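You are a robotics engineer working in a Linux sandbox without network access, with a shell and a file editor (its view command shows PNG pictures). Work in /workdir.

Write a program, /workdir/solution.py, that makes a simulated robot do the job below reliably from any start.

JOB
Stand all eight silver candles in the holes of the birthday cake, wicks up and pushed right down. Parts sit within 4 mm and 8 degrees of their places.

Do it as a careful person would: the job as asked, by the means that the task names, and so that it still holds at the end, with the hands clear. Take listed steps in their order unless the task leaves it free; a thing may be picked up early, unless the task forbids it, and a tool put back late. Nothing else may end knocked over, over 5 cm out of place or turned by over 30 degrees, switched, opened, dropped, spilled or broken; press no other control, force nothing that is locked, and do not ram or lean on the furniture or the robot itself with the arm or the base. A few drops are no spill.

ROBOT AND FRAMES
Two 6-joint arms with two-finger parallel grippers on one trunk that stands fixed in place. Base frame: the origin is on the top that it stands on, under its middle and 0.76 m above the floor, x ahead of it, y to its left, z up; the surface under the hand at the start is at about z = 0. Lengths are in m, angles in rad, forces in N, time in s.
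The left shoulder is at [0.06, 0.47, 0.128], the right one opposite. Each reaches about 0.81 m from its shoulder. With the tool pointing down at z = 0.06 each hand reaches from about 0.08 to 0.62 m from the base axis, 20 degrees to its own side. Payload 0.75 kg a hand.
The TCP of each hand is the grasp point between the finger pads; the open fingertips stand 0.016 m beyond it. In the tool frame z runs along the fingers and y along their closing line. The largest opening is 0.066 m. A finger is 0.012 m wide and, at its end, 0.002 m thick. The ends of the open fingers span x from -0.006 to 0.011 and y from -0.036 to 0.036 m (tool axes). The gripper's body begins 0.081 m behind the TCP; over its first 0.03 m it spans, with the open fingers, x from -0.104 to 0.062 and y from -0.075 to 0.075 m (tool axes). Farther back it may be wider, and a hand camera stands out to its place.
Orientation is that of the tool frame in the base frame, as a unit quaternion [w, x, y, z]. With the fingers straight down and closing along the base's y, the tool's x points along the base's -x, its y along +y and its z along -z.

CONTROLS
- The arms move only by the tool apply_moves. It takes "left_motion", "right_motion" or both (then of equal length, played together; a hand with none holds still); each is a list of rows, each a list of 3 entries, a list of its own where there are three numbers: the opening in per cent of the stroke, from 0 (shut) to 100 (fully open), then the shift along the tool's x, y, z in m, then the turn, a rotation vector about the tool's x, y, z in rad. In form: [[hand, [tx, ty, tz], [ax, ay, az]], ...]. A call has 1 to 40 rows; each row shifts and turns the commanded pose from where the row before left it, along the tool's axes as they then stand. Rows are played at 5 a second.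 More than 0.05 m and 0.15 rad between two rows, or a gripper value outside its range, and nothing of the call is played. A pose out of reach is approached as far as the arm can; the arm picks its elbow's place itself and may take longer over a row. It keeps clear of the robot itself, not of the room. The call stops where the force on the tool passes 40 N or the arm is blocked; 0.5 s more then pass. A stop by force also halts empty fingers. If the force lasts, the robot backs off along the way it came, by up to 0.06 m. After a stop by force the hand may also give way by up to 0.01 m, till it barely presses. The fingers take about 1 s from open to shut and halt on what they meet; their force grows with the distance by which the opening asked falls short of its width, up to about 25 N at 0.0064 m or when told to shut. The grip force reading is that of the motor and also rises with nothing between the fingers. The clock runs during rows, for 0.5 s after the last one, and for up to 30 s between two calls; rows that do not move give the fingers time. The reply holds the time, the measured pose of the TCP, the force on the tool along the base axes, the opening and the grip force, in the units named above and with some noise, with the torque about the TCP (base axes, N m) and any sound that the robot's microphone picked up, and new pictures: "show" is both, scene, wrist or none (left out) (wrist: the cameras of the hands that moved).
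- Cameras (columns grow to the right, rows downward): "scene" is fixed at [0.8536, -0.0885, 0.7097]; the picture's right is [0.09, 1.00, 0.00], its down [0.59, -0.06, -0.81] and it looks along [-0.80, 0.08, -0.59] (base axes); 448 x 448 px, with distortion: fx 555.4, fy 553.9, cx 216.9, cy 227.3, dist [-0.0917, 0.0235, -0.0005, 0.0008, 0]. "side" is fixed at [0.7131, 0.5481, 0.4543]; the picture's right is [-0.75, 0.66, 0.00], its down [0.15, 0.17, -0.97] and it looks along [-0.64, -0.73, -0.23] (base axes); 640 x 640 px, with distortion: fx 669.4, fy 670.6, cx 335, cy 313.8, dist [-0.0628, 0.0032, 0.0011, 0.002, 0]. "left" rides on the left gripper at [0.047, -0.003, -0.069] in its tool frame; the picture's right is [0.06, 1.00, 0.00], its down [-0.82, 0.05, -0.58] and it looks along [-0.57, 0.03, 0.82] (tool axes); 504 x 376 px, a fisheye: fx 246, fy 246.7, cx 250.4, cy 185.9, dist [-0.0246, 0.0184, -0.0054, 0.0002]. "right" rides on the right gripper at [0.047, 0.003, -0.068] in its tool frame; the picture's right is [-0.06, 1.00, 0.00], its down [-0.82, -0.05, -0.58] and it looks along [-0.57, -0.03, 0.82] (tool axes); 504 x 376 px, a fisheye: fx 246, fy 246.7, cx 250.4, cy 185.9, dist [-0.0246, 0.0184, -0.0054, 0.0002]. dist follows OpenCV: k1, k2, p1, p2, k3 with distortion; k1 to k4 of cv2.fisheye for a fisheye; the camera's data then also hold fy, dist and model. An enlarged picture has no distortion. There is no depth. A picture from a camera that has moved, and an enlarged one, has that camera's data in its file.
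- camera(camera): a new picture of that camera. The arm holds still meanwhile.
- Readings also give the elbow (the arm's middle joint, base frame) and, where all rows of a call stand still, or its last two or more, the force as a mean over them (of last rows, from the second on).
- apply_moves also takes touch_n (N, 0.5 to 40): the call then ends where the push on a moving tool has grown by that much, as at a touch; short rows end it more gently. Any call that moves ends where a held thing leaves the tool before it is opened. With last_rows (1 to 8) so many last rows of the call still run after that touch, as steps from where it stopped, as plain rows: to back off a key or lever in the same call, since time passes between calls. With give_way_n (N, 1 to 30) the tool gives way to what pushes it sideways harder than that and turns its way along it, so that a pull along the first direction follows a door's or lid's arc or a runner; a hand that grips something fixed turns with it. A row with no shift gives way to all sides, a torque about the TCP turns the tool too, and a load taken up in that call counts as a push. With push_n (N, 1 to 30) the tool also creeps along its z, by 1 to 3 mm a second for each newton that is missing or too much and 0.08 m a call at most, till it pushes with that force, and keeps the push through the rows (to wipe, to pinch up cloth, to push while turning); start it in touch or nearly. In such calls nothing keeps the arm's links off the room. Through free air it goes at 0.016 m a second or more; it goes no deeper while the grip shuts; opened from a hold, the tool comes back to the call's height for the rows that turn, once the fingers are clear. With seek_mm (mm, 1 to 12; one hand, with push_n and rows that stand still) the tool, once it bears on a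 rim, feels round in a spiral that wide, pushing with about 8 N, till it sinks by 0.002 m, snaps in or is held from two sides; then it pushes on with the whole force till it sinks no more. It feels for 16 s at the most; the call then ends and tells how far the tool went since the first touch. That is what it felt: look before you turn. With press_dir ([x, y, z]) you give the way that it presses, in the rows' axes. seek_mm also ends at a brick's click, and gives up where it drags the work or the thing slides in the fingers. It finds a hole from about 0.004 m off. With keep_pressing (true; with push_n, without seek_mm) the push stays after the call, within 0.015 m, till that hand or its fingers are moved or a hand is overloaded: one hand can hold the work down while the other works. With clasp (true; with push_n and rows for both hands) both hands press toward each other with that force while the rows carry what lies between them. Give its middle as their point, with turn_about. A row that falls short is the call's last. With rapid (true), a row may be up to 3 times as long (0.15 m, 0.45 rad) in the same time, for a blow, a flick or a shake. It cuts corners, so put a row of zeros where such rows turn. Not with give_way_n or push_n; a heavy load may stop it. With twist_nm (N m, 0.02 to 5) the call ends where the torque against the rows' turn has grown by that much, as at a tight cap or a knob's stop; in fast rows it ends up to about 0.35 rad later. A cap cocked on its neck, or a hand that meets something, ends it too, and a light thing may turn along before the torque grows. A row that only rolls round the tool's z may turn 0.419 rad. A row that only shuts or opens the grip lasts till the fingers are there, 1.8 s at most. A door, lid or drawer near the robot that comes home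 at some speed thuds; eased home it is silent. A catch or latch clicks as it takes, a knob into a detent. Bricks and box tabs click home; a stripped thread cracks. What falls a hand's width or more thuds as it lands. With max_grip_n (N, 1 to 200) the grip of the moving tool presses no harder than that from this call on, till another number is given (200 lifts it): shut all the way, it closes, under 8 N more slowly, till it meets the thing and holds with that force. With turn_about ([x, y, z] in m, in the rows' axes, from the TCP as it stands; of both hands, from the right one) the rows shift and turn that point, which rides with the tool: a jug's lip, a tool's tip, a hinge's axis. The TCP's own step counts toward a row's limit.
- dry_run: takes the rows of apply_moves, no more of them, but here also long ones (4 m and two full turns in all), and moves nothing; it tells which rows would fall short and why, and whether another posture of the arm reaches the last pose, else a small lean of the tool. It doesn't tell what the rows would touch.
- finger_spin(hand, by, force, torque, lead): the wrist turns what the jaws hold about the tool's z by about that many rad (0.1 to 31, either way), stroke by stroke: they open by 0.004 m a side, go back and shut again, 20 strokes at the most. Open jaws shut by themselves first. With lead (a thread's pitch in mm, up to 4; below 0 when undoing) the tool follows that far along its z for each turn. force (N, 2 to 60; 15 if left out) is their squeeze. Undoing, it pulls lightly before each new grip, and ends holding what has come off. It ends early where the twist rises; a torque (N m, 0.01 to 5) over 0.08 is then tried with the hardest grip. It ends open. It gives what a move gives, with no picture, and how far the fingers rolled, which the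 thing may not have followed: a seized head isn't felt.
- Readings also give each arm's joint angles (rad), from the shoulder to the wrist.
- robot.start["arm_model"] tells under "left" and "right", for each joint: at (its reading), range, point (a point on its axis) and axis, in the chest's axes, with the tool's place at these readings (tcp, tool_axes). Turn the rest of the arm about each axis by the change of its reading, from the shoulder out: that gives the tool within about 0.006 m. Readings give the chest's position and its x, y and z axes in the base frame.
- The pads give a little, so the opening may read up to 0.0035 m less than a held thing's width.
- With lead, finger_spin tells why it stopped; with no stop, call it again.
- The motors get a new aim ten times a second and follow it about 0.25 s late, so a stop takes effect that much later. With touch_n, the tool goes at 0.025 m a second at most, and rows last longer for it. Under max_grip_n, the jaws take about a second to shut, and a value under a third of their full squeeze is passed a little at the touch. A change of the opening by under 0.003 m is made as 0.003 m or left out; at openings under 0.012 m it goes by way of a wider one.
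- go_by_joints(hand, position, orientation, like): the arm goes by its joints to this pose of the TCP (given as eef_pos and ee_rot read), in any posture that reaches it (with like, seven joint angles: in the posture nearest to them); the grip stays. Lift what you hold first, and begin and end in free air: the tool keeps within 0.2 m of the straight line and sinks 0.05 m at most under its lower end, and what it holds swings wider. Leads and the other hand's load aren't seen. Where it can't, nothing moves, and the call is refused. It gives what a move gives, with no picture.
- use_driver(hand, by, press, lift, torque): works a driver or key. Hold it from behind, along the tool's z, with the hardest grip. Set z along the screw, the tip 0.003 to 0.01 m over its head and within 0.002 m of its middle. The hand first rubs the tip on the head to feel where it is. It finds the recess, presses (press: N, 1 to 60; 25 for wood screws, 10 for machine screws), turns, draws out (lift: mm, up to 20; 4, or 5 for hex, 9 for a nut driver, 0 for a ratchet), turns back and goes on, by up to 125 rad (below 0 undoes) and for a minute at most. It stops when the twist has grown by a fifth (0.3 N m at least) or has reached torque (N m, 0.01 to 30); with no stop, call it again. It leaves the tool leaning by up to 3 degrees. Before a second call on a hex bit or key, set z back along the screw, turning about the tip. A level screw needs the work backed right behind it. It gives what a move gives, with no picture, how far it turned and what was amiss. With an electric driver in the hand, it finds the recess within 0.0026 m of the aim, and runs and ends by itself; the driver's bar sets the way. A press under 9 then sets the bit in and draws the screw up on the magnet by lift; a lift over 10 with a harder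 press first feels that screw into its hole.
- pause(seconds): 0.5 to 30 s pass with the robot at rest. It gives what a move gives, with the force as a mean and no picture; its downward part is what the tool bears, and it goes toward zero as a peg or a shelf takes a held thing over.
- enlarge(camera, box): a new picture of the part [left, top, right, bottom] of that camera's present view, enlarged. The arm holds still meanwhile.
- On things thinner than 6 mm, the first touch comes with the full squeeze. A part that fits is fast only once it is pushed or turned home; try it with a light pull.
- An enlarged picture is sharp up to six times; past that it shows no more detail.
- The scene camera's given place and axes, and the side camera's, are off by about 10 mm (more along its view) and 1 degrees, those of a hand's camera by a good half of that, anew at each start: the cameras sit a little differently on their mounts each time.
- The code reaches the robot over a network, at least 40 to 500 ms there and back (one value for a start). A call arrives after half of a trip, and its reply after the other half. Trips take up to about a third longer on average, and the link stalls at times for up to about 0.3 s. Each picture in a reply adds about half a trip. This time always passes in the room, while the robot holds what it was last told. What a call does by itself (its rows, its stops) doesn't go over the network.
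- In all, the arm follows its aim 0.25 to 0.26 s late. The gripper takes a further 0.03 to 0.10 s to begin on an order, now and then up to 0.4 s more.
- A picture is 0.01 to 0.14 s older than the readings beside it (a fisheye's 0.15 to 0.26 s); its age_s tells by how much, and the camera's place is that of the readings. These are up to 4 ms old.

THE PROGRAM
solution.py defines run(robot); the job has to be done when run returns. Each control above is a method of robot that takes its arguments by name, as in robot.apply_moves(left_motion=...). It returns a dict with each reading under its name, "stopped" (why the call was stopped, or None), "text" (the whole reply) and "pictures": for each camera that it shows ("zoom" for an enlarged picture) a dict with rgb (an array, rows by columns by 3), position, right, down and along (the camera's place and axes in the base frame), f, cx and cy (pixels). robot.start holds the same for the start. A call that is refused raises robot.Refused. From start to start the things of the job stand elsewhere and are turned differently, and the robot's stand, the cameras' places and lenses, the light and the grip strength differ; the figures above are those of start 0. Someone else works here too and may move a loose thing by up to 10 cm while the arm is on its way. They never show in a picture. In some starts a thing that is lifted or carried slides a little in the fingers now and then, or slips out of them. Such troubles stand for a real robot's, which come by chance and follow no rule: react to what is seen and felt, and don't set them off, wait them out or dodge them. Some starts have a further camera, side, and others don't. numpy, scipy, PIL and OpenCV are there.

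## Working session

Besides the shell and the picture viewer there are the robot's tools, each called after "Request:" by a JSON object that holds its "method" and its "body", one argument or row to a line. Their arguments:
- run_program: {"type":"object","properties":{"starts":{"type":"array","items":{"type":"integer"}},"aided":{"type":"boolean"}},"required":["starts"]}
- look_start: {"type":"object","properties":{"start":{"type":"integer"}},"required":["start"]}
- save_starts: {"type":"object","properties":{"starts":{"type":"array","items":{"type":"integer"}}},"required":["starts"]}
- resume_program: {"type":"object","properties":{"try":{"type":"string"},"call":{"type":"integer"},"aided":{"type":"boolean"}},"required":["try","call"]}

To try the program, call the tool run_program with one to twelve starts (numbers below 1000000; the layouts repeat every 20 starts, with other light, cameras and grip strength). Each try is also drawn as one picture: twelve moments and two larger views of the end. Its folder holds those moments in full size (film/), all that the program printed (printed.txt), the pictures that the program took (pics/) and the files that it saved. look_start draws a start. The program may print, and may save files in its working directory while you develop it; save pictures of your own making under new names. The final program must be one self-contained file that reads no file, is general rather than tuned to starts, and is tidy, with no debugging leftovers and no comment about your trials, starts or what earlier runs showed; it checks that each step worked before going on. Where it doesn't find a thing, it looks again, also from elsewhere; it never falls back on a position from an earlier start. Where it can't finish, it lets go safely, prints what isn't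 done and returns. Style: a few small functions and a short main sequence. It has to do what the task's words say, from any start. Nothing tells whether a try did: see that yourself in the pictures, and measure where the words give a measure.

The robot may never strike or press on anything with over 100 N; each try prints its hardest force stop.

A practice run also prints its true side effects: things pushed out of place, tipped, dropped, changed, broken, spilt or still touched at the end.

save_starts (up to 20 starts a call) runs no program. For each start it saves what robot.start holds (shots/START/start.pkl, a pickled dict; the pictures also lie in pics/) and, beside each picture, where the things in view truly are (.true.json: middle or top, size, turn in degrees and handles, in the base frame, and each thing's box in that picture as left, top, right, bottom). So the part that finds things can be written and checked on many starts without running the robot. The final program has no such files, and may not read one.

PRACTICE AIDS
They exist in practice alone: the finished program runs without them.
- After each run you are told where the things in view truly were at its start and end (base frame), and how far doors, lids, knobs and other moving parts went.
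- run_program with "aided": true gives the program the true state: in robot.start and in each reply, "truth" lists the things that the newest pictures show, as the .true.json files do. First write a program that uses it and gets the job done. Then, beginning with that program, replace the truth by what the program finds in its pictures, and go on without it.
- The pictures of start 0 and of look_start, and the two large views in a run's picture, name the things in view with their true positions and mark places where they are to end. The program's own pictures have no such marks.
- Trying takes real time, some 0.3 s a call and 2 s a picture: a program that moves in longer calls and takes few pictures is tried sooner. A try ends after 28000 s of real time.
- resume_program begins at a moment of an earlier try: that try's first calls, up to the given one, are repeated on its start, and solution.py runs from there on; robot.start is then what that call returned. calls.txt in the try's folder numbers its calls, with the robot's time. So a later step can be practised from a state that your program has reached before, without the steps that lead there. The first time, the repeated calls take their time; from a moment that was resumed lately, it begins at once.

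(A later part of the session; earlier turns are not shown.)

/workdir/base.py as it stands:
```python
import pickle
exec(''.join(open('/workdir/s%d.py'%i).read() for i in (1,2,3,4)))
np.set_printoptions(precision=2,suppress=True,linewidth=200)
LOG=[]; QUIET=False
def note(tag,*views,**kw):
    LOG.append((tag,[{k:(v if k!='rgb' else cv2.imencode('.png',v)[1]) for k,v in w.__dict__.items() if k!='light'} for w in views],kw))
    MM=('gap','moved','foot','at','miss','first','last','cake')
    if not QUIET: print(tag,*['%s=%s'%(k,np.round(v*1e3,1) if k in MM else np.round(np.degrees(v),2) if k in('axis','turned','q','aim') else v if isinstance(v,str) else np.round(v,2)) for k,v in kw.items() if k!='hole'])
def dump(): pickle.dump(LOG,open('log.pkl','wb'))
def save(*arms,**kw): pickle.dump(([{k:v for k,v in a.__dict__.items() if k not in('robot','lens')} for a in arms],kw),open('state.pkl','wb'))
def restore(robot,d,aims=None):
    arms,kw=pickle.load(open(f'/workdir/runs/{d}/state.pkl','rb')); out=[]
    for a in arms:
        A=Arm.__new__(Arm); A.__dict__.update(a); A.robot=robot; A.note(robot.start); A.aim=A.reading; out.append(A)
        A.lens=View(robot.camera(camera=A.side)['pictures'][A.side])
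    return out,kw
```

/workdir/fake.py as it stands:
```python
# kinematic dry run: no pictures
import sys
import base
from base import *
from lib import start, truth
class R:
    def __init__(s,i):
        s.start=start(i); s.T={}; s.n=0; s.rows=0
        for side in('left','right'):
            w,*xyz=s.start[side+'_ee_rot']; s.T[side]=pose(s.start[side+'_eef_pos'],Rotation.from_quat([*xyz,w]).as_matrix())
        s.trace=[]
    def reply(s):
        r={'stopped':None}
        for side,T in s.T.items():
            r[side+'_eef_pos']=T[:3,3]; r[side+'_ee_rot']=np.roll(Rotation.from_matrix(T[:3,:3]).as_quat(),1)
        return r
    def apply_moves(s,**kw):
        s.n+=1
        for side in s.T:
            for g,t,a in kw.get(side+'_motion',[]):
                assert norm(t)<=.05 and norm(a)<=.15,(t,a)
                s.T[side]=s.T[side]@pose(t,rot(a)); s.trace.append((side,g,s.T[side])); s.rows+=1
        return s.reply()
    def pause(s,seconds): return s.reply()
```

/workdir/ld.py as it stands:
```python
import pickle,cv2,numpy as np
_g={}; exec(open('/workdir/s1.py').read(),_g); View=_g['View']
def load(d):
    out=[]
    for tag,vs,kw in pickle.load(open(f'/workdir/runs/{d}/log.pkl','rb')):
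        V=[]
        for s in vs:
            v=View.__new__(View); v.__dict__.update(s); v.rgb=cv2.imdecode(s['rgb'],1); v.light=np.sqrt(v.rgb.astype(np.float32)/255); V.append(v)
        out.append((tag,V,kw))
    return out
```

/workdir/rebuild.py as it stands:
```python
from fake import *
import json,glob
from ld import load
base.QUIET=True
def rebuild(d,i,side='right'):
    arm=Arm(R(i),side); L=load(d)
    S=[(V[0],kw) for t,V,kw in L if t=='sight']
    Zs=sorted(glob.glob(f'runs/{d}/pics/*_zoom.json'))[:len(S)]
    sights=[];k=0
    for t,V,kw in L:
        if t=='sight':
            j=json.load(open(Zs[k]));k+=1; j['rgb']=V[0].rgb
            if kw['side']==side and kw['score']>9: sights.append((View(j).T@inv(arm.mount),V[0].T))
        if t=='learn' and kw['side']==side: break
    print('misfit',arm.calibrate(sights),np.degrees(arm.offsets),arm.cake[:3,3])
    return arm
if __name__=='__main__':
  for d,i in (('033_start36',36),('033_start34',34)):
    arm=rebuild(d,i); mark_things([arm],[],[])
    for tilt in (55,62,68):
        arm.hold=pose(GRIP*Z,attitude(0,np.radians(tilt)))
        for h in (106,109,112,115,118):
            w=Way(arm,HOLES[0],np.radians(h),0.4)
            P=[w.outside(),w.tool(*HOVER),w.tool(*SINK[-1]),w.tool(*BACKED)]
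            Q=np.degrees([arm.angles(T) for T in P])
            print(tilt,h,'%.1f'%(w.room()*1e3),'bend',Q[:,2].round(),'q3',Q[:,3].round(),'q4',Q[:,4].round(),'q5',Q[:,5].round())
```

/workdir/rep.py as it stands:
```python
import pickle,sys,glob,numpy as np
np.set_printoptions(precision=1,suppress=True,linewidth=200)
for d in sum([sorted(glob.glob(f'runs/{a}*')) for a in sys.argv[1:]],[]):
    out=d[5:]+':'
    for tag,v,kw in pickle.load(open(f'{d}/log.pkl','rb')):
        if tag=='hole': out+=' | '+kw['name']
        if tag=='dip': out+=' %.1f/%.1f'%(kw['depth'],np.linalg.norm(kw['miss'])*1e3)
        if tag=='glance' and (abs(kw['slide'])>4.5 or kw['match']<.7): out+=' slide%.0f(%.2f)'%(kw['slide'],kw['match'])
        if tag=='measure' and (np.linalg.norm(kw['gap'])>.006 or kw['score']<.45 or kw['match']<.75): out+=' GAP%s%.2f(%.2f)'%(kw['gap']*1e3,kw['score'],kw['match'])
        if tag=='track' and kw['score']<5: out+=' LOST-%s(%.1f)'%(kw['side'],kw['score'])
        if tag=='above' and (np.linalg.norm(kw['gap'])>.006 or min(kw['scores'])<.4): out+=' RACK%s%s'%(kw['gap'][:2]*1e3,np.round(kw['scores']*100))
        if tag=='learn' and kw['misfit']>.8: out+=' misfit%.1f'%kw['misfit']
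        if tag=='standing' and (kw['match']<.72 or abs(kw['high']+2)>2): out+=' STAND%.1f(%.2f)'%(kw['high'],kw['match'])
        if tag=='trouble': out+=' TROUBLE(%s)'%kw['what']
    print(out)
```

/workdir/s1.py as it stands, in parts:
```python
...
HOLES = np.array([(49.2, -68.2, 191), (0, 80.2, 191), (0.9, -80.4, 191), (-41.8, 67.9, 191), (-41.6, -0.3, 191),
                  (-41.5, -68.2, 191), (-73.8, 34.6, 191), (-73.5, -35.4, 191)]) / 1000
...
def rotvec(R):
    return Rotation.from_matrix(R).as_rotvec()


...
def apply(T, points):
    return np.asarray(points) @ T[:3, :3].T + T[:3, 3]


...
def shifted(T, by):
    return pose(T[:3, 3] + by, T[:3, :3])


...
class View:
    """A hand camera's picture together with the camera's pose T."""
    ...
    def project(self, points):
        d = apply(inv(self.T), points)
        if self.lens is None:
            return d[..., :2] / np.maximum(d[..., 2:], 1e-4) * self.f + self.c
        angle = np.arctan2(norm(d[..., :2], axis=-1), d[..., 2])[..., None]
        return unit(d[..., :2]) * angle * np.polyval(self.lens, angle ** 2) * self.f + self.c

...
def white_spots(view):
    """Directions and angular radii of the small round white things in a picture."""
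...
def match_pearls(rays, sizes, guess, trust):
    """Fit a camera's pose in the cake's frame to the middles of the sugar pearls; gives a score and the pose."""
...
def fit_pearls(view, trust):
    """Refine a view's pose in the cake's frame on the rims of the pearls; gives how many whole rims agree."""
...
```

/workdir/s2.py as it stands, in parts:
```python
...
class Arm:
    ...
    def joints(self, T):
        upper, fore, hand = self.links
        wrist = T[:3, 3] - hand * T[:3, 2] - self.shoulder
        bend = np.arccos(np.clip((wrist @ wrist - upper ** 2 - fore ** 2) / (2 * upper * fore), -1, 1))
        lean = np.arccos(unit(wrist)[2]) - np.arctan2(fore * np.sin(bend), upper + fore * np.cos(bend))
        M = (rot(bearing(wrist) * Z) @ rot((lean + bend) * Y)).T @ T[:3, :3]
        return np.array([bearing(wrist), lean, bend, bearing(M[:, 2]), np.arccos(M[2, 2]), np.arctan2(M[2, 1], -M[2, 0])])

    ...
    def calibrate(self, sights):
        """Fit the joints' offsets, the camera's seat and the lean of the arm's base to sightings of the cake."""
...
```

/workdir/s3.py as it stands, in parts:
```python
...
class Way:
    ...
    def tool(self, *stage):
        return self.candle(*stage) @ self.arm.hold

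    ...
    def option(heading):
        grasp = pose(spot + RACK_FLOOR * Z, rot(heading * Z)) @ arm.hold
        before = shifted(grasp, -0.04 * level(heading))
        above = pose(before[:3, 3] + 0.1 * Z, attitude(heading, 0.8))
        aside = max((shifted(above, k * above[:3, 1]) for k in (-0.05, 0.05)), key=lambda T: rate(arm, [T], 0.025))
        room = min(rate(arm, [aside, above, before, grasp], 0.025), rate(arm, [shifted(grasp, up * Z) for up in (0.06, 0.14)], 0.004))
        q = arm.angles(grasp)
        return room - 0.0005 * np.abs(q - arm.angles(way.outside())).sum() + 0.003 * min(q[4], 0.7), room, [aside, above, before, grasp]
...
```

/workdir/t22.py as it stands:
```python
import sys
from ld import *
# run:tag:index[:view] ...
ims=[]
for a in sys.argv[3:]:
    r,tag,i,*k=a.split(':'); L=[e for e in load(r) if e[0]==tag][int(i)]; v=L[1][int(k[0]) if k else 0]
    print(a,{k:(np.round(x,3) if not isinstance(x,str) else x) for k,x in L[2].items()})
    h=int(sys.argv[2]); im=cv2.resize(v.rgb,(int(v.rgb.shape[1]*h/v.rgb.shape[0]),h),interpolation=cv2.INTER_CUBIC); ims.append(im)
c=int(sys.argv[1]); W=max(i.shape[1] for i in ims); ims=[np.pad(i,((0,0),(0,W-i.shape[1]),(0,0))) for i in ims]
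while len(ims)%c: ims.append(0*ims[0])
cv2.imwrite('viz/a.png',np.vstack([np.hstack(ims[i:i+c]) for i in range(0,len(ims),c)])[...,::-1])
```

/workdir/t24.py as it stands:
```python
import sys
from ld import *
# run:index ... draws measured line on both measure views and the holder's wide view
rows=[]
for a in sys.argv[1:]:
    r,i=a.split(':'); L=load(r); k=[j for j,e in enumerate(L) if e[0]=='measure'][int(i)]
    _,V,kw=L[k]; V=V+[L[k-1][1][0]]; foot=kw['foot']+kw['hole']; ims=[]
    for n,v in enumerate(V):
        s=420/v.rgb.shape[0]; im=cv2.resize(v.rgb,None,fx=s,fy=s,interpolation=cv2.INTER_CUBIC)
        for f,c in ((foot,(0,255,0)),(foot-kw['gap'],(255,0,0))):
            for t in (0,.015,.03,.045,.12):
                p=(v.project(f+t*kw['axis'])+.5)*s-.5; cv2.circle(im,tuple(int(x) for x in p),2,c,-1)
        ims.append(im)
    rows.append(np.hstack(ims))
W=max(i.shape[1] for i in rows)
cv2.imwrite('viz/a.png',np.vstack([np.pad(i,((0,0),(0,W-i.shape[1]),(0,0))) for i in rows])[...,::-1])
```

```bash
cd /workdir
python rep.py 035; cat > lg.py <<'E'
import pickle,sys,numpy as np
np.set_printoptions(precision=2,suppress=True,linewidth=200)
# lg.py run holes [skip tags]
L=pickle.load(open(f'runs/{sys.argv[1]}/log.pkl','rb')); name='-'; cnt={}
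skip=sys.argv[3].split(',') if len(sys.argv)>3 else ['go','stage','sight']
MM=('gap','moved','foot','at','miss','first','last','cake')
for tag,v,kw in L:
    i=cnt[tag]=cnt.get(tag,-1)+1
    if tag=='hole': name=kw['name']
    if name in sys.argv[2] and tag not in skip:
        print(tag,i,*['%s=%s'%(k,np.round(x*1e3,1) if k in MM else np.round(np.degrees(x),1) if k=='axis' else x if isinstance(x,str) else np.round(x,2)) for k,x in kw.items() if k not in('hole','candle')])
E
python lg.py 035_start40 H; python lg.py 035_start41 H
```

```text
035_start36: | H LOST-right(2.7) 2.8/0.6 | G 3.5/0.7 | F 3.6/0.5 | E 2.6/0.8 | D 4.2/0.6 | C 4.5/0.2 | B slide7(0.65) 3.0/0.5 | A slide-18(0.52) 4.4/0.7
035_start37: | H LOST-right(2.7) 9.0/1.0 | G slide5(0.80) slide5(0.82) LOST-right(2.4) 3.4/1.1 | F 4.5/0.5 | E LOST-right(4.1) 4.6/0.6 STAND-19.5(0.51) STAND-10.0(0.58) TROUBLE(a candle does not show in its hole) | D 4.9/0.8 | C 5.1/0.8 | B 3.8/0.8 | A 3.2/0.1
035_start38: misfit3.6 | H LOST-right(5.0) 7.1/0.6 STAND1.3(0.82) | G 3.4/0.7 | F 3.5/0.3 | E LOST-right(4.8) 3.8/0.5 | D 4.7/0.9 | C 5.1/0.5 | B 4.8/0.8 | A 5.0/0.4
035_start39: | H LOST-right(2.5) GAP[ 1.9 -6.5  0.3]0.72(1.00) LOST-right(1.9) GAP[ 2.9 -6.   0.7]0.64(0.90) 3.9/10.7 LOST-left(1.5) TROUBLE(the cake is not where it stood) LOST-right(1.5) GAP[ 2.  -4.7  3.8]0.65(1.00) 2.0/1.1 5.5/0.5 | G LOST-right(4.2) 4.9/0.4 | F 4.0/0.5 | E 3.3/1.1 | D 5.4/0.4 | C 5.1/0.3 | B 4.3/0.7 | A 5.5/0.3
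035_start40: | H LOST-right(4.3) LOST-right(1.9) 3.2/7.7 LOST-left(1.7) TROUBLE(the cake is not where it stood) TROUBLE(a hole is out of reach) TROUBLE(a hole is out of reach) TROUBLE(a hole is out of reach) TROUBLE(a hole is out of reach) | G LOST-right(1.0) GAP[-4.5 -0.9  4.9]0.66(1.00) LOST-right(0.9) GAP[ 1.7  0.3 -8.3]0.67(0.93) 13.3/1.1 STAND-18.5(0.56) STAND-3.0(0.64) TROUBLE(a candle does not show in its hole) | F 3.4/0.4 | E LOST-right(5.0) 4.3/0.7 | D 4.2/0.6 | C 4.1/0.1 | B 3.4/0.6 | A 3.6/0.4
035_start41: | H LOST-right(3.4) TROUBLE(the candle has turned in the fingers) LOST-right(4.0) 4.7/0.7 | G LOST-right(1.1) LOST-right(1.0) 1.4/2.7 LOST-right(1.1) 3.2/1.0 | F 4.8/0.4 | E 4.2/0.8 | D 4.8/0.3 | C 4.9/0.4 | B 3.9/0.8 | A slide-3(0.66) 3.5/0.3
hole 0 name=H
survey 0 first=[ 197.  -169.5    0. ] last=[199.1 124.5   0. ] scores=[1.61 2.21 2.43 2.18 2.11 1.96 2.1  1.65]
way 0 room=3.84 angles=[112.    22.92]
way 1 room=3.84 angles=[112.    22.92]
plan 0 room=16.0 heading=135.0
above 0 gap=[-3.   0.6  0. ] scores=[0.58 0.55] at=[ 194.  -168.9    0. ]
above 1 gap=[ 1.2 -0.6  0. ] scores=[0.58 0.57] at=[ 195.2 -169.5    0. ]
grasp 0 gap=[ 0.9 -0.5  0.8]
glance 0 score=0.58 slide=-0.75 match=0.88 gap=[-1.6 -1.5 -0. ]
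way 2 room=2.54 angles=[112.    22.92]
track 0 side=left score=17.66 moved=[ 0.3  0.2 -0.2]
glance 1 score=0.68 slide=-0.75 match=0.89 gap=[ 0.8 -0.1 -0. ]
track 1 side=left score=17.14 moved=[ 0.   0.  -0.1]
track 2 side=right score=4.31 moved=[-0.   0.2 -0.9]
measure 0 match=1 slide=1.4 gap=[-0.4  1.1  1.8] axis=[  6.2 -16.2  54.6] score=0.73 foot=[ 1.2  4.6 16.9]
track 3 side=left score=17.16 moved=[ 0.  -0.3 -3.9]
track 4 side=right score=1.94 moved=[ 1.9 -3.7 -0. ]
measure 1 match=0.88 slide=2.75 gap=[ 1.8 -4.   2.1] axis=[ 2.1 -4.3 57.1] score=0.63 foot=[ 4.6 -5.8 -3.2]
dip 0 depth=3.2 miss=[ 4.7 -6.  -0. ]
track 5 side=left score=1.7 moved=[ 0.9 -0.  -0.2]
trouble 0 what=the cake is not where it stood
learn 2 side=left n=5 misfit=0.35 cake=[468.4 -67.5  -0. ]
glance 2 score=0.64 slide=-3.25 match=0.87 gap=[ 0.3 -0.9 -0. ]
way 3 room=-0.53 angles=[70.  0.]
trouble 1 what=a hole is out of reach
learn 3 side=left n=5 misfit=0.38 cake=[467.9 -67.3  -0. ]
glance 3 score=0.61 slide=-0.25 match=0.87 gap=[ 0. -0. -0.]
way 4 room=-0.51 angles=[70.  0.]
trouble 2 what=a hole is out of reach
learn 4 side=left n=5 misfit=0.48 cake=[468.1 -67.4  -0. ]
glance 4 score=0.64 slide=0.0 match=0.87 gap=[ 0.1 -0.2  0. ]
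survey 1 first=[ 198.5 -169.5    0. ] last=[198.5 124.5   0. ] scores=[-0.22  2.15  2.39  2.43  2.27  1.92  1.84  1.65]
way 5 room=-0.64 angles=[52.  0.]
way 6 room=-0.64 angles=[52.  0.]
way 7 room=-0.47 angles=[73.  0.]
trouble 3 what=a hole is out of reach
learn 5 side=left n=5 misfit=0.32 cake=[467.6 -67.5  -0. ]
survey 2 first=[ 198.5 -169.5    0. ] last=[198.5 124.5   0. ] scores=[-0.22  2.15  2.35  2.41  2.1   1.81  1.85  1.53]
way 8 room=-0.64 angles=[52.  0.]
way 9 room=-0.64 angles=[52.  0.]
way 10 room=-0.47 angles=[73.  0.]
trouble 4 what=a hole is out of reach
hole 0 name=H
survey 0 first=[ 245. -183.    0.] last=[179.9 103.7   0. ] scores=[1.25 1.13 1.41 1.81 1.94 1.7  1.93 1.91]
way 0 room=3.84 angles=[112.    22.92]
way 1 room=5.93 angles=[115.    22.92]
plan 0 room=16.0 heading=110.0
above 0 gap=[-1.8  0.   0. ] scores=[0.55 0.54] at=[ 243.2 -183.     0. ]
above 1 gap=[-0.3  0.3  0. ] scores=[0.55 0.55] at=[ 242.9 -182.7    0. ]
grasp 0 gap=[ 0.6 -0.1  1. ]
glance 0 score=0.66 slide=-1.0 match=0.87 gap=[0.2 0.1 0. ]
way 2 room=4.46 angles=[115.    22.92]
track 0 side=left score=18.38 moved=[ 0.2  0.2 -0.2]
glance 1 score=0.71 slide=0.25 match=0.89 gap=[ 0.1  0.  -0. ]
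track 1 side=left score=18.34 moved=[-0.  0.  0.]
track 2 side=right score=3.45 moved=[-0.1 -0.   0.2]
measure 0 match=1 slide=0.4 gap=[-0.5  1.5  0.9] axis=[  7.3 -16.   54.5] score=0.68 foot=[-0.4  1.5 15.2]
trouble 0 what=the candle has turned in the fingers
learn 2 side=left n=5 misfit=0.41 cake=[480.5 -68.4  -0. ]
glance 2 score=0.61 slide=0.75 match=0.88 gap=[ 0.1 -0.3 -0. ]
way 3 room=4.75 angles=[115.    22.92]
track 3 side=left score=17.23 moved=[-0.1  0.3  0.1]
glance 3 score=0.72 slide=1.0 match=0.89 gap=[ 0.3  0.  -0. ]
track 4 side=left score=17.0 moved=[ 0.1  0.1 -0. ]
track 5 side=right score=3.97 moved=[-0.3 -0.6  0.8]
measure 1 match=1 slide=0.2 gap=[-0.1 -0.5  0.1] axis=[  8.1 -15.9  54.4] score=0.66 foot=[-0.3  2.8 13.9]
track 6 side=left score=16.42 moved=[-0.1 -0.1 -0.1]
track 7 side=right score=10.71 moved=[-0.6 -0.4 -0.9]
measure 2 match=0.89 slide=-0.75 gap=[-1.8  1.7 -0.1] axis=[  8.  -14.1  54.9] score=0.63 foot=[-1.3  1.2 -4.7]
dip 0 depth=4.72 miss=[-0.6  0.  -0.2]
track 8 side=right score=11.21 moved=[-0.7 -0.4  1.7]
standing 0 side=right high=-2.75 match=0.9
```

```bash
cd /workdir && python - <<'E'
import pickle,glob,numpy as np
np.set_printoptions(precision=1,suppress=True,linewidth=200)
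for d in sorted(glob.glob('runs/03[35]*')):
    L=pickle.load(open(d+'/log.pkl','rb')); out=d[5:]; name='-'
    for t,v,kw in L:
        if t=='hole': name=kw['name']
        if name in 'H':
            if t=='stage': out+=' %s%s'%(kw['at']*1e3,'+'*kw['k'])
            if t=='dip': out+=' DIP %.1f %s\n     '%(kw['depth'],kw['miss'][:2]*1e3)
            if t=='track' and kw['side']=='left' and abs(kw['moved'][2])>.0005: out+=' sunk%.1f'%(kw['moved'][2]*1e3)
    print(out.rstrip())
E
```

```text
033_start33 sunk-0.7 [ 0.3 -1.5 -0.3] [-1.4 -0.8 -0.4] [ 0.9 -0.5 -1.1] [ 0.3 -0.   0.2] [ 1.4  0.7 -0.4] [ 0.1 -0.7 -0.3] DIP 4.8 [-0.7  0.5]
033_start34 [-0.9  0.3  0.3] [-0.4 -1.1  2.8] [-0.5 -0.8 -1. ] [-0.9 -0.9  0.5] [ 1.2  0.1 -0.1] [ 0.9  0.1 -0.4] DIP 4.9 [-0.1 -0.1]
033_start35 [-2.2 -0.  -0.2] [-0.3  0.8  1.3] [-0.4 -0.4 -0.3] [-0.5 -0.3  0. ] [ 1.9  0.4 -0.1] [-0.1  0.6 -1.8] DIP 8.0 [-0.1 -0.5]
033_start36 [-0.3  1.5  0.9] [-0.2  0.1 -0.1] [-0.5  0.9  0.7] [-0.4  0.8  0.2] [ 0.2 -1.5  0.6] [ 0.1 -0.1  0.1] DIP 5.0 [-0.5  0.5]
035_start36 [-0.6 -0.5  1.6]+ [0.  0.6 0.2] [ 0.3  0.2 -0.4] [-0.4 -0.2  0.6] [ 1.9  0.3 -0.1]++ [-0.6  0.4  0.5] DIP 2.8 [-0.5 -0.3]
035_start37 [-0.9 -1.1  2.9] [-0.3 -1.3 -1.3] [0.1 0.4 1. ] [-1.  -0.2 -3.1] [ 2.5  0.2 -4.1] [ 1.6  0.1 -1.2] DIP 9.0 [-0.9 -0.2]
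035_start38 sunk-0.9 [0.3 0.2 0.2]+ [ 0.3 -0.   2.2] [ 0.  -0.6  1.4] [-0.7  0.2  0.1] [ 1.8  0.5 -0.6] [ 0.8  0.9 -0.5] DIP 7.1 [-0.3 -0.5]
035_start39 [ 1.2 -0.6 -0.2] [ 0.4  0.8 -6. ] [ 0.7  0.2 -2.6] [0.8 0.2 0. ] [-0.6 -0.3 -0.4]+ [-3.8 -0.7  0.2] sunk-5.3 DIP 3.9 [ 5.6 -9.1]
      sunk1.0 [-0.7 -1.7  2.7] [-0.7 -0.5 -2.5] [-1.1 -0.4 -0.4] [-1.1 -0.3 -3.1] [1.6 0.5 0.2] [ 0.5 -0.6  0.5]++ DIP 2.0 [ 0.5 -0.9]
      [ 0.4 -0.6 -1.9] DIP 5.5 [ 0.4 -0.3]
035_start40 [-0.7  0.7  1.3]+ [-0.6 -1.1 -2.2]+ [-0.9 -0.   0.1] [-0.1 -0.3 -0.7] [-0.9 -1.   1.6]++ [-2.4 -0.7  0.5] sunk-3.9 DIP 3.2 [ 4.7 -6. ]
035_start41 [ 0.3 -0.4 -1.6] [-0.1 -0.6 -2.3] [-1.1 -0.3 -3.5] [-0.7  0.1 -0.1]++ [ 2.   0.4 -0.1] [ 0.2 -0.7  0. ] DIP 4.7 [-0.6  0. ]
```

```bash
cd /workdir && python t24.py 035_start40:0 035_start40:1 035_start39:0 035_start39:1 && python -c "
import cv2; im=cv2.imread('viz/a.png'); cv2.imwrite('viz/a.png',cv2.resize(im,None,fx=.85,fy=.85,interpolation=cv2.INTER_AREA))"
```

```text
(no output)
```

View /workdir/viz/a.png

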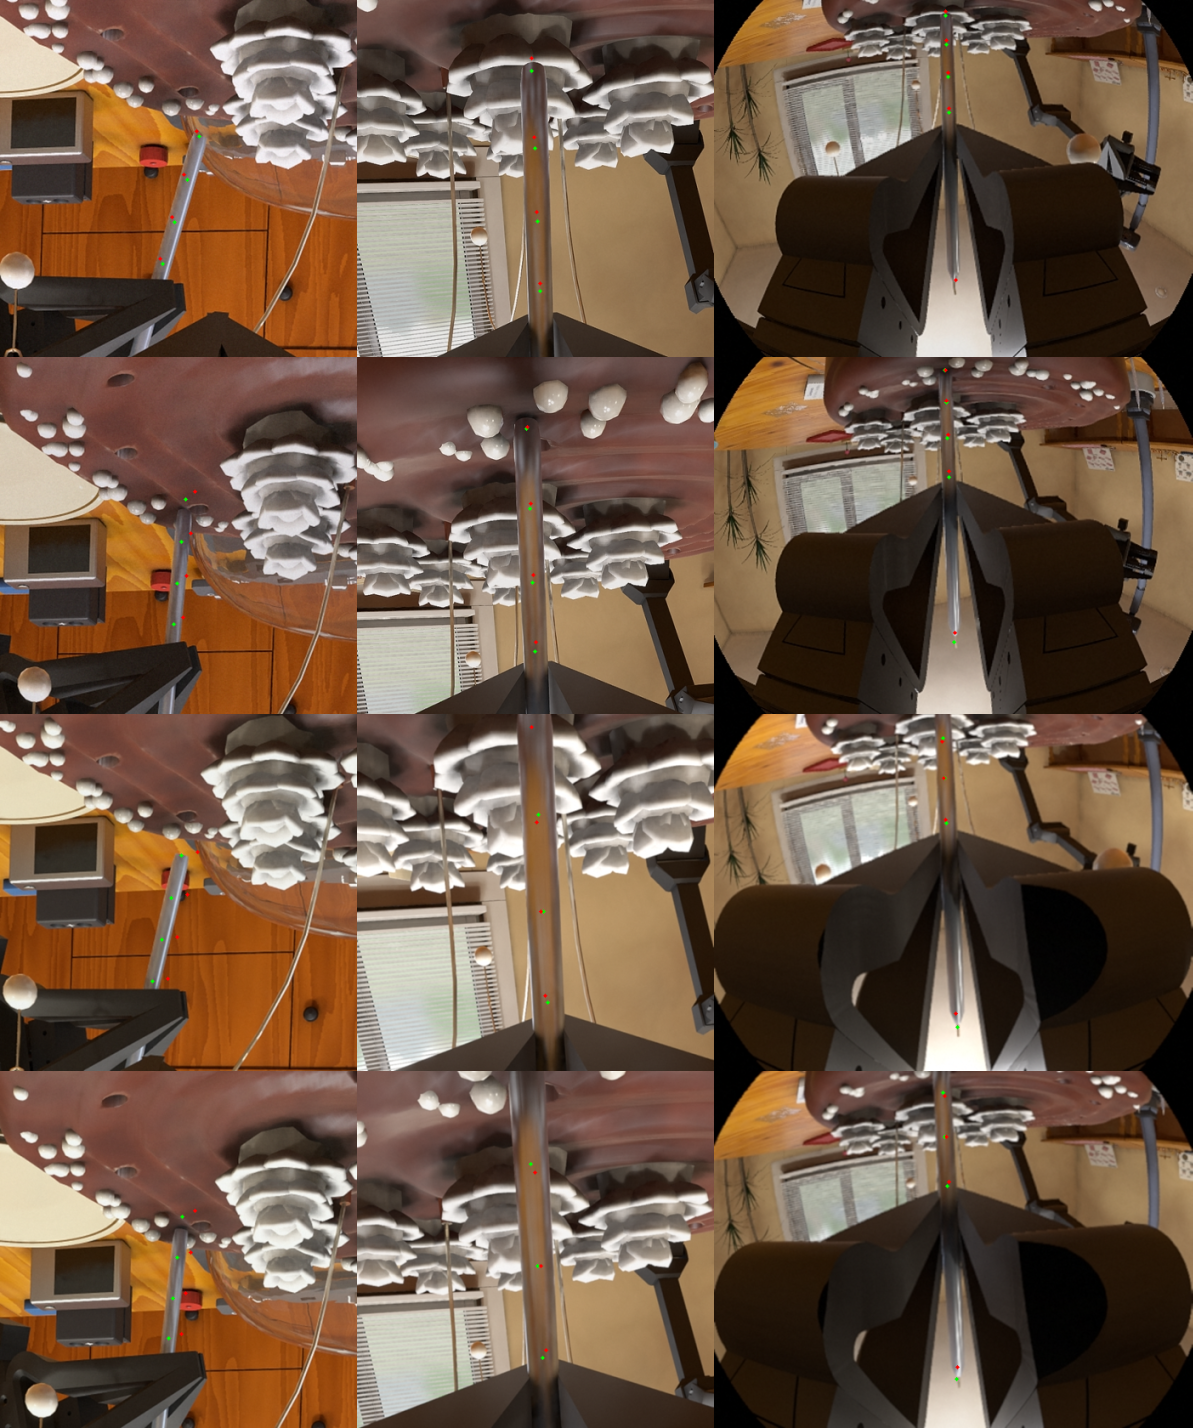

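```bash
cd /workdir && cat > t28.py <<'E'
import sys,glob,copy
from base import *
from ld import load
np.set_printoptions(precision=1)
for d in sys.argv[1:]:
    L=load(d); name='-'
    for k,(tag,V,kw) in enumerate(L):
        if tag=='hole': name=kw['name']
        if tag=='measure' and name in 'HG':
            wide=L[k-1][1][0]; tr=L[k-1][2]; T0=V[1].T.copy()
            best=(0,T0)
            spots=white_spots(wide)
            for dx in np.mgrid[-1:2,-1:2,-1:2].reshape(3,-1).T*.004:
                wide.T=match_pearls(*spots,shifted(T0,dx),0.004)[1]; s=fit_pearls(wide,0.004)
                if s>best[0]: best=(s,wide.T.copy())
            h=HOLES[0] if name=='H' else HOLES[1]
            print(d,name,'was %.1f'%tr['score'],tr['moved']*1e3,'now %.1f'%best[0],'shift at hole',(apply(best[1]@inv(T0),h)-h)*1e3,'turn',np.degrees(rotvec(best[1][:3,:3]@T0[:3,:3].T)),'gap',kw['gap']*1e3,'cam z %.0f'%(T0[2,3]*1e3))
E
python t28.py 035_start39 035_start40 035_start41 035_start37
```

```text
035_start39 H was 2.5 [-0.  -0.4  1.1] now 3.0 shift at hole [-0.8 -0.3  0.5] turn [-1.1 -0.6 -0.7] gap [ 1.9 -6.5  0.3] cam z 238
035_start39 H was 1.9 [ 1.  -1.8  0.3] now 7.0 shift at hole [-0.1 -0.7  4.6] turn [-0.6 -0.2 -0.1] gap [ 2.9 -6.   0.7] cam z 224
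035_start39 H was 1.5 [ 1.3  0.1 -0.9] now 1.8 shift at hole [-2.1 -1.6 -0.2] turn [ 0.4  0.9 -0.4] gap [ 2.  -4.7  3.8] cam z 233
035_start39 H was 7.3 [ 0.7  3.  -2. ] now 7.7 shift at hole [-0.  -0.1  0.2] turn [-0.1 -0.1 -0.1] gap [ 0.   1.2 -1.6] cam z 219
035_start39 H was 8.2 [-0.1  1.   0.6] now 8.3 shift at hole [ 0. -0. -0.] turn [-0. -0. -0.] gap [-0.1  0.3  0.8] cam z 215
035_start39 G was 4.2 [ 0.  -0.9  0.3] now 4.4 shift at hole [-0.2 -0.2 -0.3] turn [ 0.4 -0.4  0.1] gap [ 0.2 -0.7  2.3] cam z 255
035_start39 G was 8.4 [-0.3  0.2  0.2] now 8.5 shift at hole [-0.8 -0.4  0.4] turn [-0.   0.3  0.3] gap [ 0.8  0.4 -0.6] cam z 242
035_start40 H was 4.3 [-0.   0.2 -0.9] now 4.3 shift at hole [-0.2 -0.  -0. ] turn [ 0.  -0.  -0.1] gap [-0.4  1.1  1.8] cam z 234
035_start40 H was 1.9 [ 1.9 -3.7 -0. ] now 11.1 shift at hole [-1.1 -0.2  5. ] turn [-0.1  0.1  0.3] gap [ 1.8 -4.   2.1] cam z 228
035_start40 G was 1.0 [-0.8 -0.3 -1.3] now 4.1 shift at hole [-2.3  0.8  4.9] turn [-0.1 -0.1  0. ] gap [-4.5 -0.9  4.9] cam z 231
035_start40 G was 0.9 [ 1.8 -1.3 -1.3] now 6.4 shift at hole [-3.4  0.9  6. ] turn [-0.3 -0.2  0.3] gap [ 1.7  0.3 -8.3] cam z 221
035_start41 H was 3.4 [-0.1 -0.   0.2] now 3.9 shift at hole [-0.1 -0.1 -0.1] turn [-0.7 -0.4 -0. ] gap [-0.5  1.5  0.9] cam z 236
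035_start41 H was 4.0 [-0.3 -0.6  0.8] now 4.4 shift at hole [0.6 0.4 0.2] turn [-0.2  0.1  0.5] gap [-0.1 -0.5  0.1] cam z 237
035_start41 H was 10.7 [-0.6 -0.4 -0.9] now 10.6 shift at hole [-0.   0.1 -0. ] turn [0.  0.  0.1] gap [-1.8  1.7 -0.1] cam z 223
035_start41 G was 1.1 [-0.2 -0.3  0.2] now 5.1 shift at hole [-0.1  0.9  4. ] turn [ 1.3 -0.1  0. ] gap [ 2.1  0.4 -0.4] cam z 245
035_start41 G was 1.0 [ 0.9 -0.7 -0.9] now 7.2 shift at hole [-0.3  0.7  4.1] turn [1.3 0.4 0.6] gap [-1.1 -0.2  2.6] cam z 237
035_start41 G was 1.1 [-1.1 -0.4  0.5] now 4.2 shift at hole [0.7 1.9 3.6] turn [1.3 0.2 0. ] gap [-0.3 -0.1  2.8] cam z 242
035_start41 G was 7.2 [ 0.3 -1.4 -3.3] now 6.2 shift at hole [ 0.5  0.2 -0.5] turn [2.  0.4 0.5] gap [ 0.1 -0.  -3. ] cam z 235
035_start37 H was 2.7 [0.2 0.6 0.8] now 2.7 shift at hole [-0.5 -0.9 -0.1] turn [-0.5 -0.2 -0.1] gap [-0.2 -0.4 -0.9] cam z 239
035_start37 H was 6.4 [2.4 2.3 1.6] now 6.3 shift at hole [0.  0.1 0.2] turn [-0.2 -0.1  0.1] gap [-1.3  2.3 -2.4] cam z 226
035_start37 G was 2.4 [-1.1 -1.4 -1.5] now 2.7 shift at hole [1.5 1.5 1.9] turn [ 0.4 -0.2 -0.2] gap [ 1.  -0.2  1.3] cam z 251
035_start37 G was 7.0 [-0.4 -2.  -2. ] now 7.0 shift at hole [-0.4 -0.3  0.1] turn [0.  0.1 0.1] gap [-0.3 -0.4 -2.2] cam z 240
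```

Request:
{"method": "save_starts", "body": {
  "starts": [39,40]
}}

```text
shots/39: start.pkl, pics/000_scene.true.json, pics/000_right.true.json, pics/000_left.true.json, pics/000_side.true.json
shots/40: start.pkl, pics/000_scene.true.json, pics/000_right.true.json, pics/000_left.true.json, pics/000_side.true.json
```

```bash
cd /workdir && cat > t29.py <<'E'
from rebuild import *
np.set_printoptions(precision=1)
rows=[]
for d,i,idx in (('035_start39',39,(0,1,2,3)),('035_start40',40,(0,1,2,3))):
    arm=rebuild(d,i); L=load(d); M=[e for e in L if e[0]=='measure']; ims=[]
    for n in idx:
        _,V,kw=M[n]; tool=V[1].T@inv(arm.seat); v=V[0]
        foot=kw['foot']+kw['hole']; f=apply(inv(tool),foot); a=tool[:3,:3].T@kw['axis']
        g=f+a*(-f[0]/a[0])
        print(d,n,'axis crosses tool x=0 at',g*1e3,'foot %.1f from there'%(norm(g-f)*1e3),'tilt %.1f'%np.degrees(np.arccos(-a[2])))
        s=330/v.rgb.shape[0]; im=cv2.resize(v.rgb,None,fx=s,fy=s,interpolation=cv2.INTER_CUBIC)
        for P in apply(tool,[(-.005,0,.016),(.006,0,.016),(0,0,0),(.02,0,-.038),(-.02,0,-.038)]):
            p=(v.project(P)+.5)*s-.5; cv2.circle(im,tuple(int(x) for x in p),2,(0,255,255),-1)
        ims.append(im)
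    rows.append(np.hstack(ims))
cv2.imwrite('viz/a.png',np.vstack(rows)[...,::-1])
E
python t29.py
```

```text
misfit 0.6117583369410817 [ 0.   0.3  0.3 -7.1  1.6 -3. ] [ 0.5 -0.1  0. ]
035_start39 0 axis crosses tool x=0 at [ 0.  -0.5 -3.6] foot 62.2 from there tilt 64.6
035_start39 1 axis crosses tool x=0 at [ 0.  -0.4 -4.4] foot 60.7 from there tilt 69.9
035_start39 2 axis crosses tool x=0 at [ 0.  -0.7 -6.4] foot 57.5 from there tilt 71.8
035_start39 3 axis crosses tool x=0 at [ 0.  -0.2 -3.9] foot 58.5 from there tilt 73.3
misfit 0.38102924834160395 [ 0.   0.1  0.3  0.8  0.3 -0.2] [ 0.5 -0.1 -0. ]
035_start40 0 axis crosses tool x=0 at [0.  0.3 3.6] foot 62.3 from there tilt 62.6
035_start40 1 axis crosses tool x=0 at [0.  0.2 3.7] foot 59.6 from there tilt 66.5
035_start40 2 axis crosses tool x=0 at [ 0.   0.4 -4.5] foot 59.4 from there tilt 62.0
035_start40 3 axis crosses tool x=0 at [-0.   0.6 -6.5] foot 68.9 from there tilt 60.5
```

View /workdir/viz/a.png

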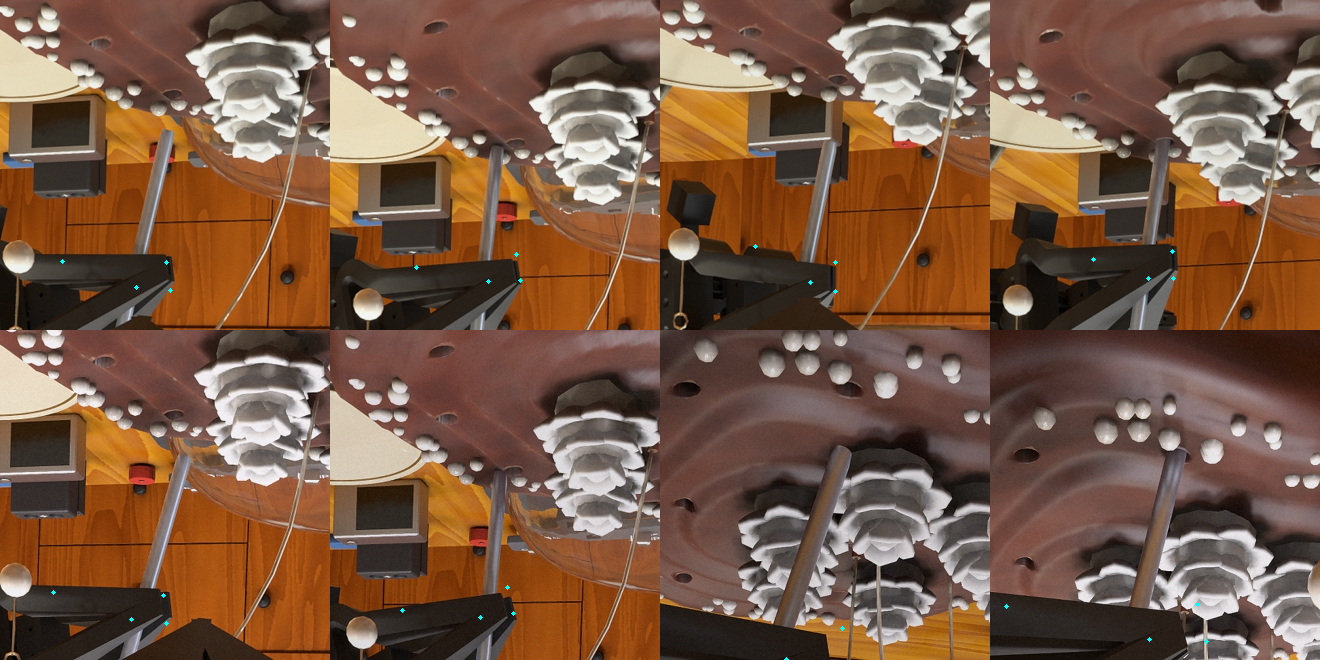

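```bash
cd /workdir && python - <<'E'
import pickle,glob,numpy as np
for d in sorted(glob.glob('/workdir/runs/035*')):
    L=pickle.load(open(d+'/log.pkl','rb'))
    print(d[-7:],*['%s%.1f(%.2f)'%('L'*(kw['side']=='left'),kw['high'],kw['match']) for t,v,kw in L if t=='standing'])
E
python t22.py 4 330 035_start37:standing:3 035_start37:standing:4 035_start37:standing:2 035_start37:standing:5 035_start40:standing:0 035_start40:standing:1 035_start38:standing:0 035_start38:standing:3 >/dev/null
```

```text
start36 -3.5(0.91) -1.5(0.90) -2.7(0.91) -0.7(0.82) -2.2(0.89) -2.7(0.86) -1.7(0.89) -2.5(0.88)
start37 -2.2(0.88) -1.0(0.86) -2.0(0.90) -19.5(0.51) L-10.0(0.58) -1.5(0.90) -2.5(0.81) -1.5(0.89) -2.2(0.86)
start38 1.3(0.82) -1.0(0.87) -2.0(0.90) -0.7(0.85) -2.2(0.92) -2.7(0.86) -1.7(0.90) -2.5(0.86)
start39 -2.5(0.91) -2.0(0.87) -2.5(0.90) -1.2(0.82) -2.5(0.91) -2.5(0.86) -1.5(0.91) -2.7(0.85)
start40 -18.5(0.56) L-3.0(0.64) -1.5(0.91) -1.7(0.87) -2.2(0.91) -2.7(0.83) -1.7(0.90) -2.5(0.84)
start41 -2.7(0.90) -3.5(0.87) -2.0(0.92) -2.2(0.88) -2.2(0.93) -2.7(0.88) -1.5(0.92) -2.5(0.87)
```

View /workdir/viz/a.png

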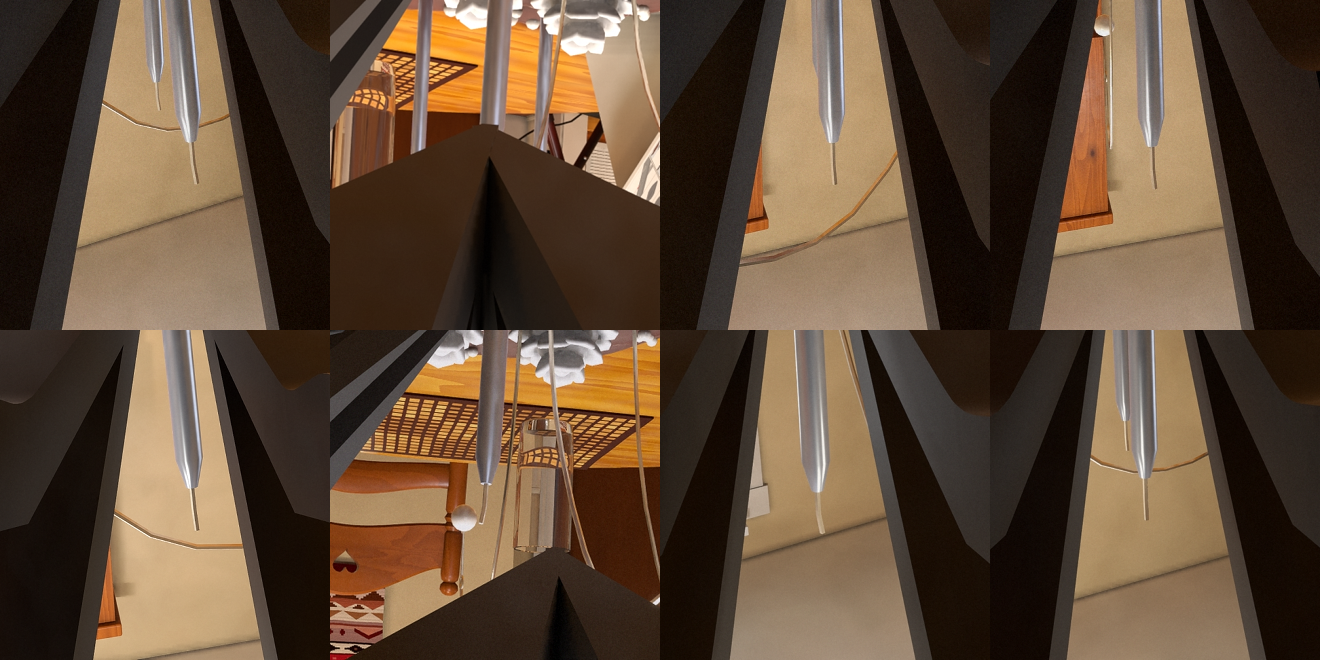

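Request:
{"method": "save_starts", "body": {
  "starts": [38]
}}

```text
shots/38: start.pkl, pics/000_scene.true.json, pics/000_right.true.json, pics/000_left.true.json, pics/000_side.true.json
```

```bash
cd /workdir && python lg.py 035_start38 - go,stage | head -24; cat > t30.py <<'E'
from rebuild import *
np.set_printoptions(precision=2)
d,i='035_start38',38
arm=Arm(R(i),'left'); L=load(d)
Zs=sorted(glob.glob(f'runs/{d}/pics/*_zoom.json'));k=0;sights=[];tours=[]
for t,V,kw in L:
    if t=='sight':
        j=json.load(open(Zs[k]));k+=1; j['rgb']=V[0].rgb
        if kw['side']=='left' and kw['score']>9: sights.append((View(j).T@inv(arm.mount),V[0].T))
    if t=='learn' and kw['side']=='left': tours.append(sights); sights=[]
print(arm.calibrate(tours[1]))
for s in tours:
    for reading,seen in s:
        arm.reading=reading; g=inv(arm.tool()@arm.seat)@arm.cake@seen
        print(np.degrees(arm.joints(reading)).round(),g[:3,3]*1e3,np.degrees(rotvec(g[:3,:3])))
    print()
E
python t30.py
```

```text
sight 0 side=left score=10.43
sight 1 side=left score=18.96
sight 2 side=left score=19.13
sight 3 side=left score=18.49
learn 0 side=left n=4 misfit=3.59 cake=[459.4 -92.1   0. ]
sight 4 side=left score=22.55
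sight 5 side=left score=17.08
sight 6 side=left score=18.64
sight 7 side=left score=19.23
sight 8 side=left score=18.23
learn 1 side=left n=5 misfit=0.41 cake=[467.9 -78.3  -0. ]
sight 9 side=right score=25.02
sight 10 side=right score=25.44
sight 11 side=right score=20.45
sight 12 side=right score=16.54
sight 13 side=right score=24.84
sight 14 side=right score=17.32
sight 15 side=right score=18.95
learn 2 side=right n=7 misfit=0.37 cake=[470.9 -70.3   0. ]
0.40673434579604617
[-65.  27.  39.  20.  90. -35.] [-6.37 -5.09  4.86] [-0.53  0.87  1.89]
[-46.  11.  65.  -8.  70.  16.] [-0.13 -0.02 -0.12] [-0.02  0.    0.03]
[-34.   9.  80. -35.  51.  50.] [-0.06  0.11 -0.07] [ 0.02 -0.02 -0.01]
[-22.  29.  52. -46.  80.  69.] [ 0.19 -0.04 -0.12] [-0.01  0.02 -0.02]

[-55.   4.  69.  17.  79. -28.] [ 0.14 -0.23  0.05] [-0.01 -0.02 -0.01]
[-70.  11.  77.  35.  54. -43.] [-0.19  0.23  0.09] [0.02 0.01 0.03]
[-46.  13.  63.  -7.  71.  17.] [-0.18 -0.22 -0.13] [-0.02  0.    0.01]
[-35.  10.  79. -33.  51.  50.] [0.06 0.09 0.08] [ 0.01 -0.02  0.  ]
[-23.  30.  51. -44.  80.  71.] [ 0.17  0.12 -0.07] [-0.    0.02 -0.03]
```

```bash
cd /workdir && python - <<'E'
import pickle,glob,numpy as np
for d in sorted(glob.glob('/workdir/runs/03[235]*')):
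    L=pickle.load(open(d+'/log.pkl','rb')); s=d[-2:]
    for t,v,kw in L:
        if t=='sight': s+=' %.0f'%kw['score']
        if t=='learn': s+=' <%s %.1f> '%(kw['side'][0],kw['misfit'])
        if t=='hole': break
    print(s)
E
ls runs/035_start38/pics | grep png | head -12 | tr '\n' ' '; python t22.py 2 400 035_start38:sight:0 035_start38:sight:4 > /dev/null
```

```text
21 24 17 18 19 17 <l 0.4>  17 24 20 17 24 16 18 <r 0.5> 
22 24 17 15 19 18 <l 0.5>  15 19 18 17 22 15 17 <r 0.7> 
23 18 16 14 19 17 <l 0.3>  12 18 21 17 22 15 20 <r 0.3> 
26 7 22 16 12 19 19 <l 3.6>  24 16 17 19 18 <l 0.5>  25 26 21 17 25 18 18 <r 0.3> 
27 23 8 19 19 18 <l 0.4>  23 25 19 17 25 19 19 <r 0.3> 
29 18 17 16 19 17 <l 0.4>  26 26 19 17 25 18 20 <r 0.4> 
30 23 20 19 19 <l 0.3>  21 23 20 17 25 16 20 <r 0.5> 
31 20 17 14 19 18 <l 3.0>  23 17 20 19 17 <l 0.5>  26 26 20 17 25 18 20 <r 0.3> 
33 9 21 19 22 18 8 <l 0.3>  20 21 19 17 23 18 20 <r 0.5> 
34 20 17 20 19 18 <l 0.4>  25 26 19 18 25 18 19 <r 0.6> 
35 23 17 17 19 19 <l 0.3>  26 26 20 17 25 19 18 <r 0.4> 
36 22 16 19 17 <l 0.3>  24 24 20 16 25 16 19 <r 0.6> 
36 21 17 16 19 18 <l 0.3>  24 24 20 16 25 17 19 <r 0.4> 
37 22 7 15 19 19 <l 0.3>  17 20 19 17 24 16 20 <r 0.6> 
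38 10 19 19 18 <l 3.6>  23 17 19 19 18 <l 0.4>  25 25 20 17 25 17 19 <r 0.4> 
39 23 17 20 19 18 <l 0.4>  14 16 19 18 20 16 15 <r 0.6> 
40 21 17 18 18 17 <l 0.3>  17 23 19 17 24 14 19 <r 0.4> 
41 25 17 19 19 17 <l 0.3>  16 24 21 18 24 16 20 <r 0.5> 
000_left.png 000_right.png 000_scene.png 000_side.png 010_left.png 011_zoom.png 015_left.png 019_left.png 020_zoom.png 024_left.png 025_zoom.png 029_left.png 
```

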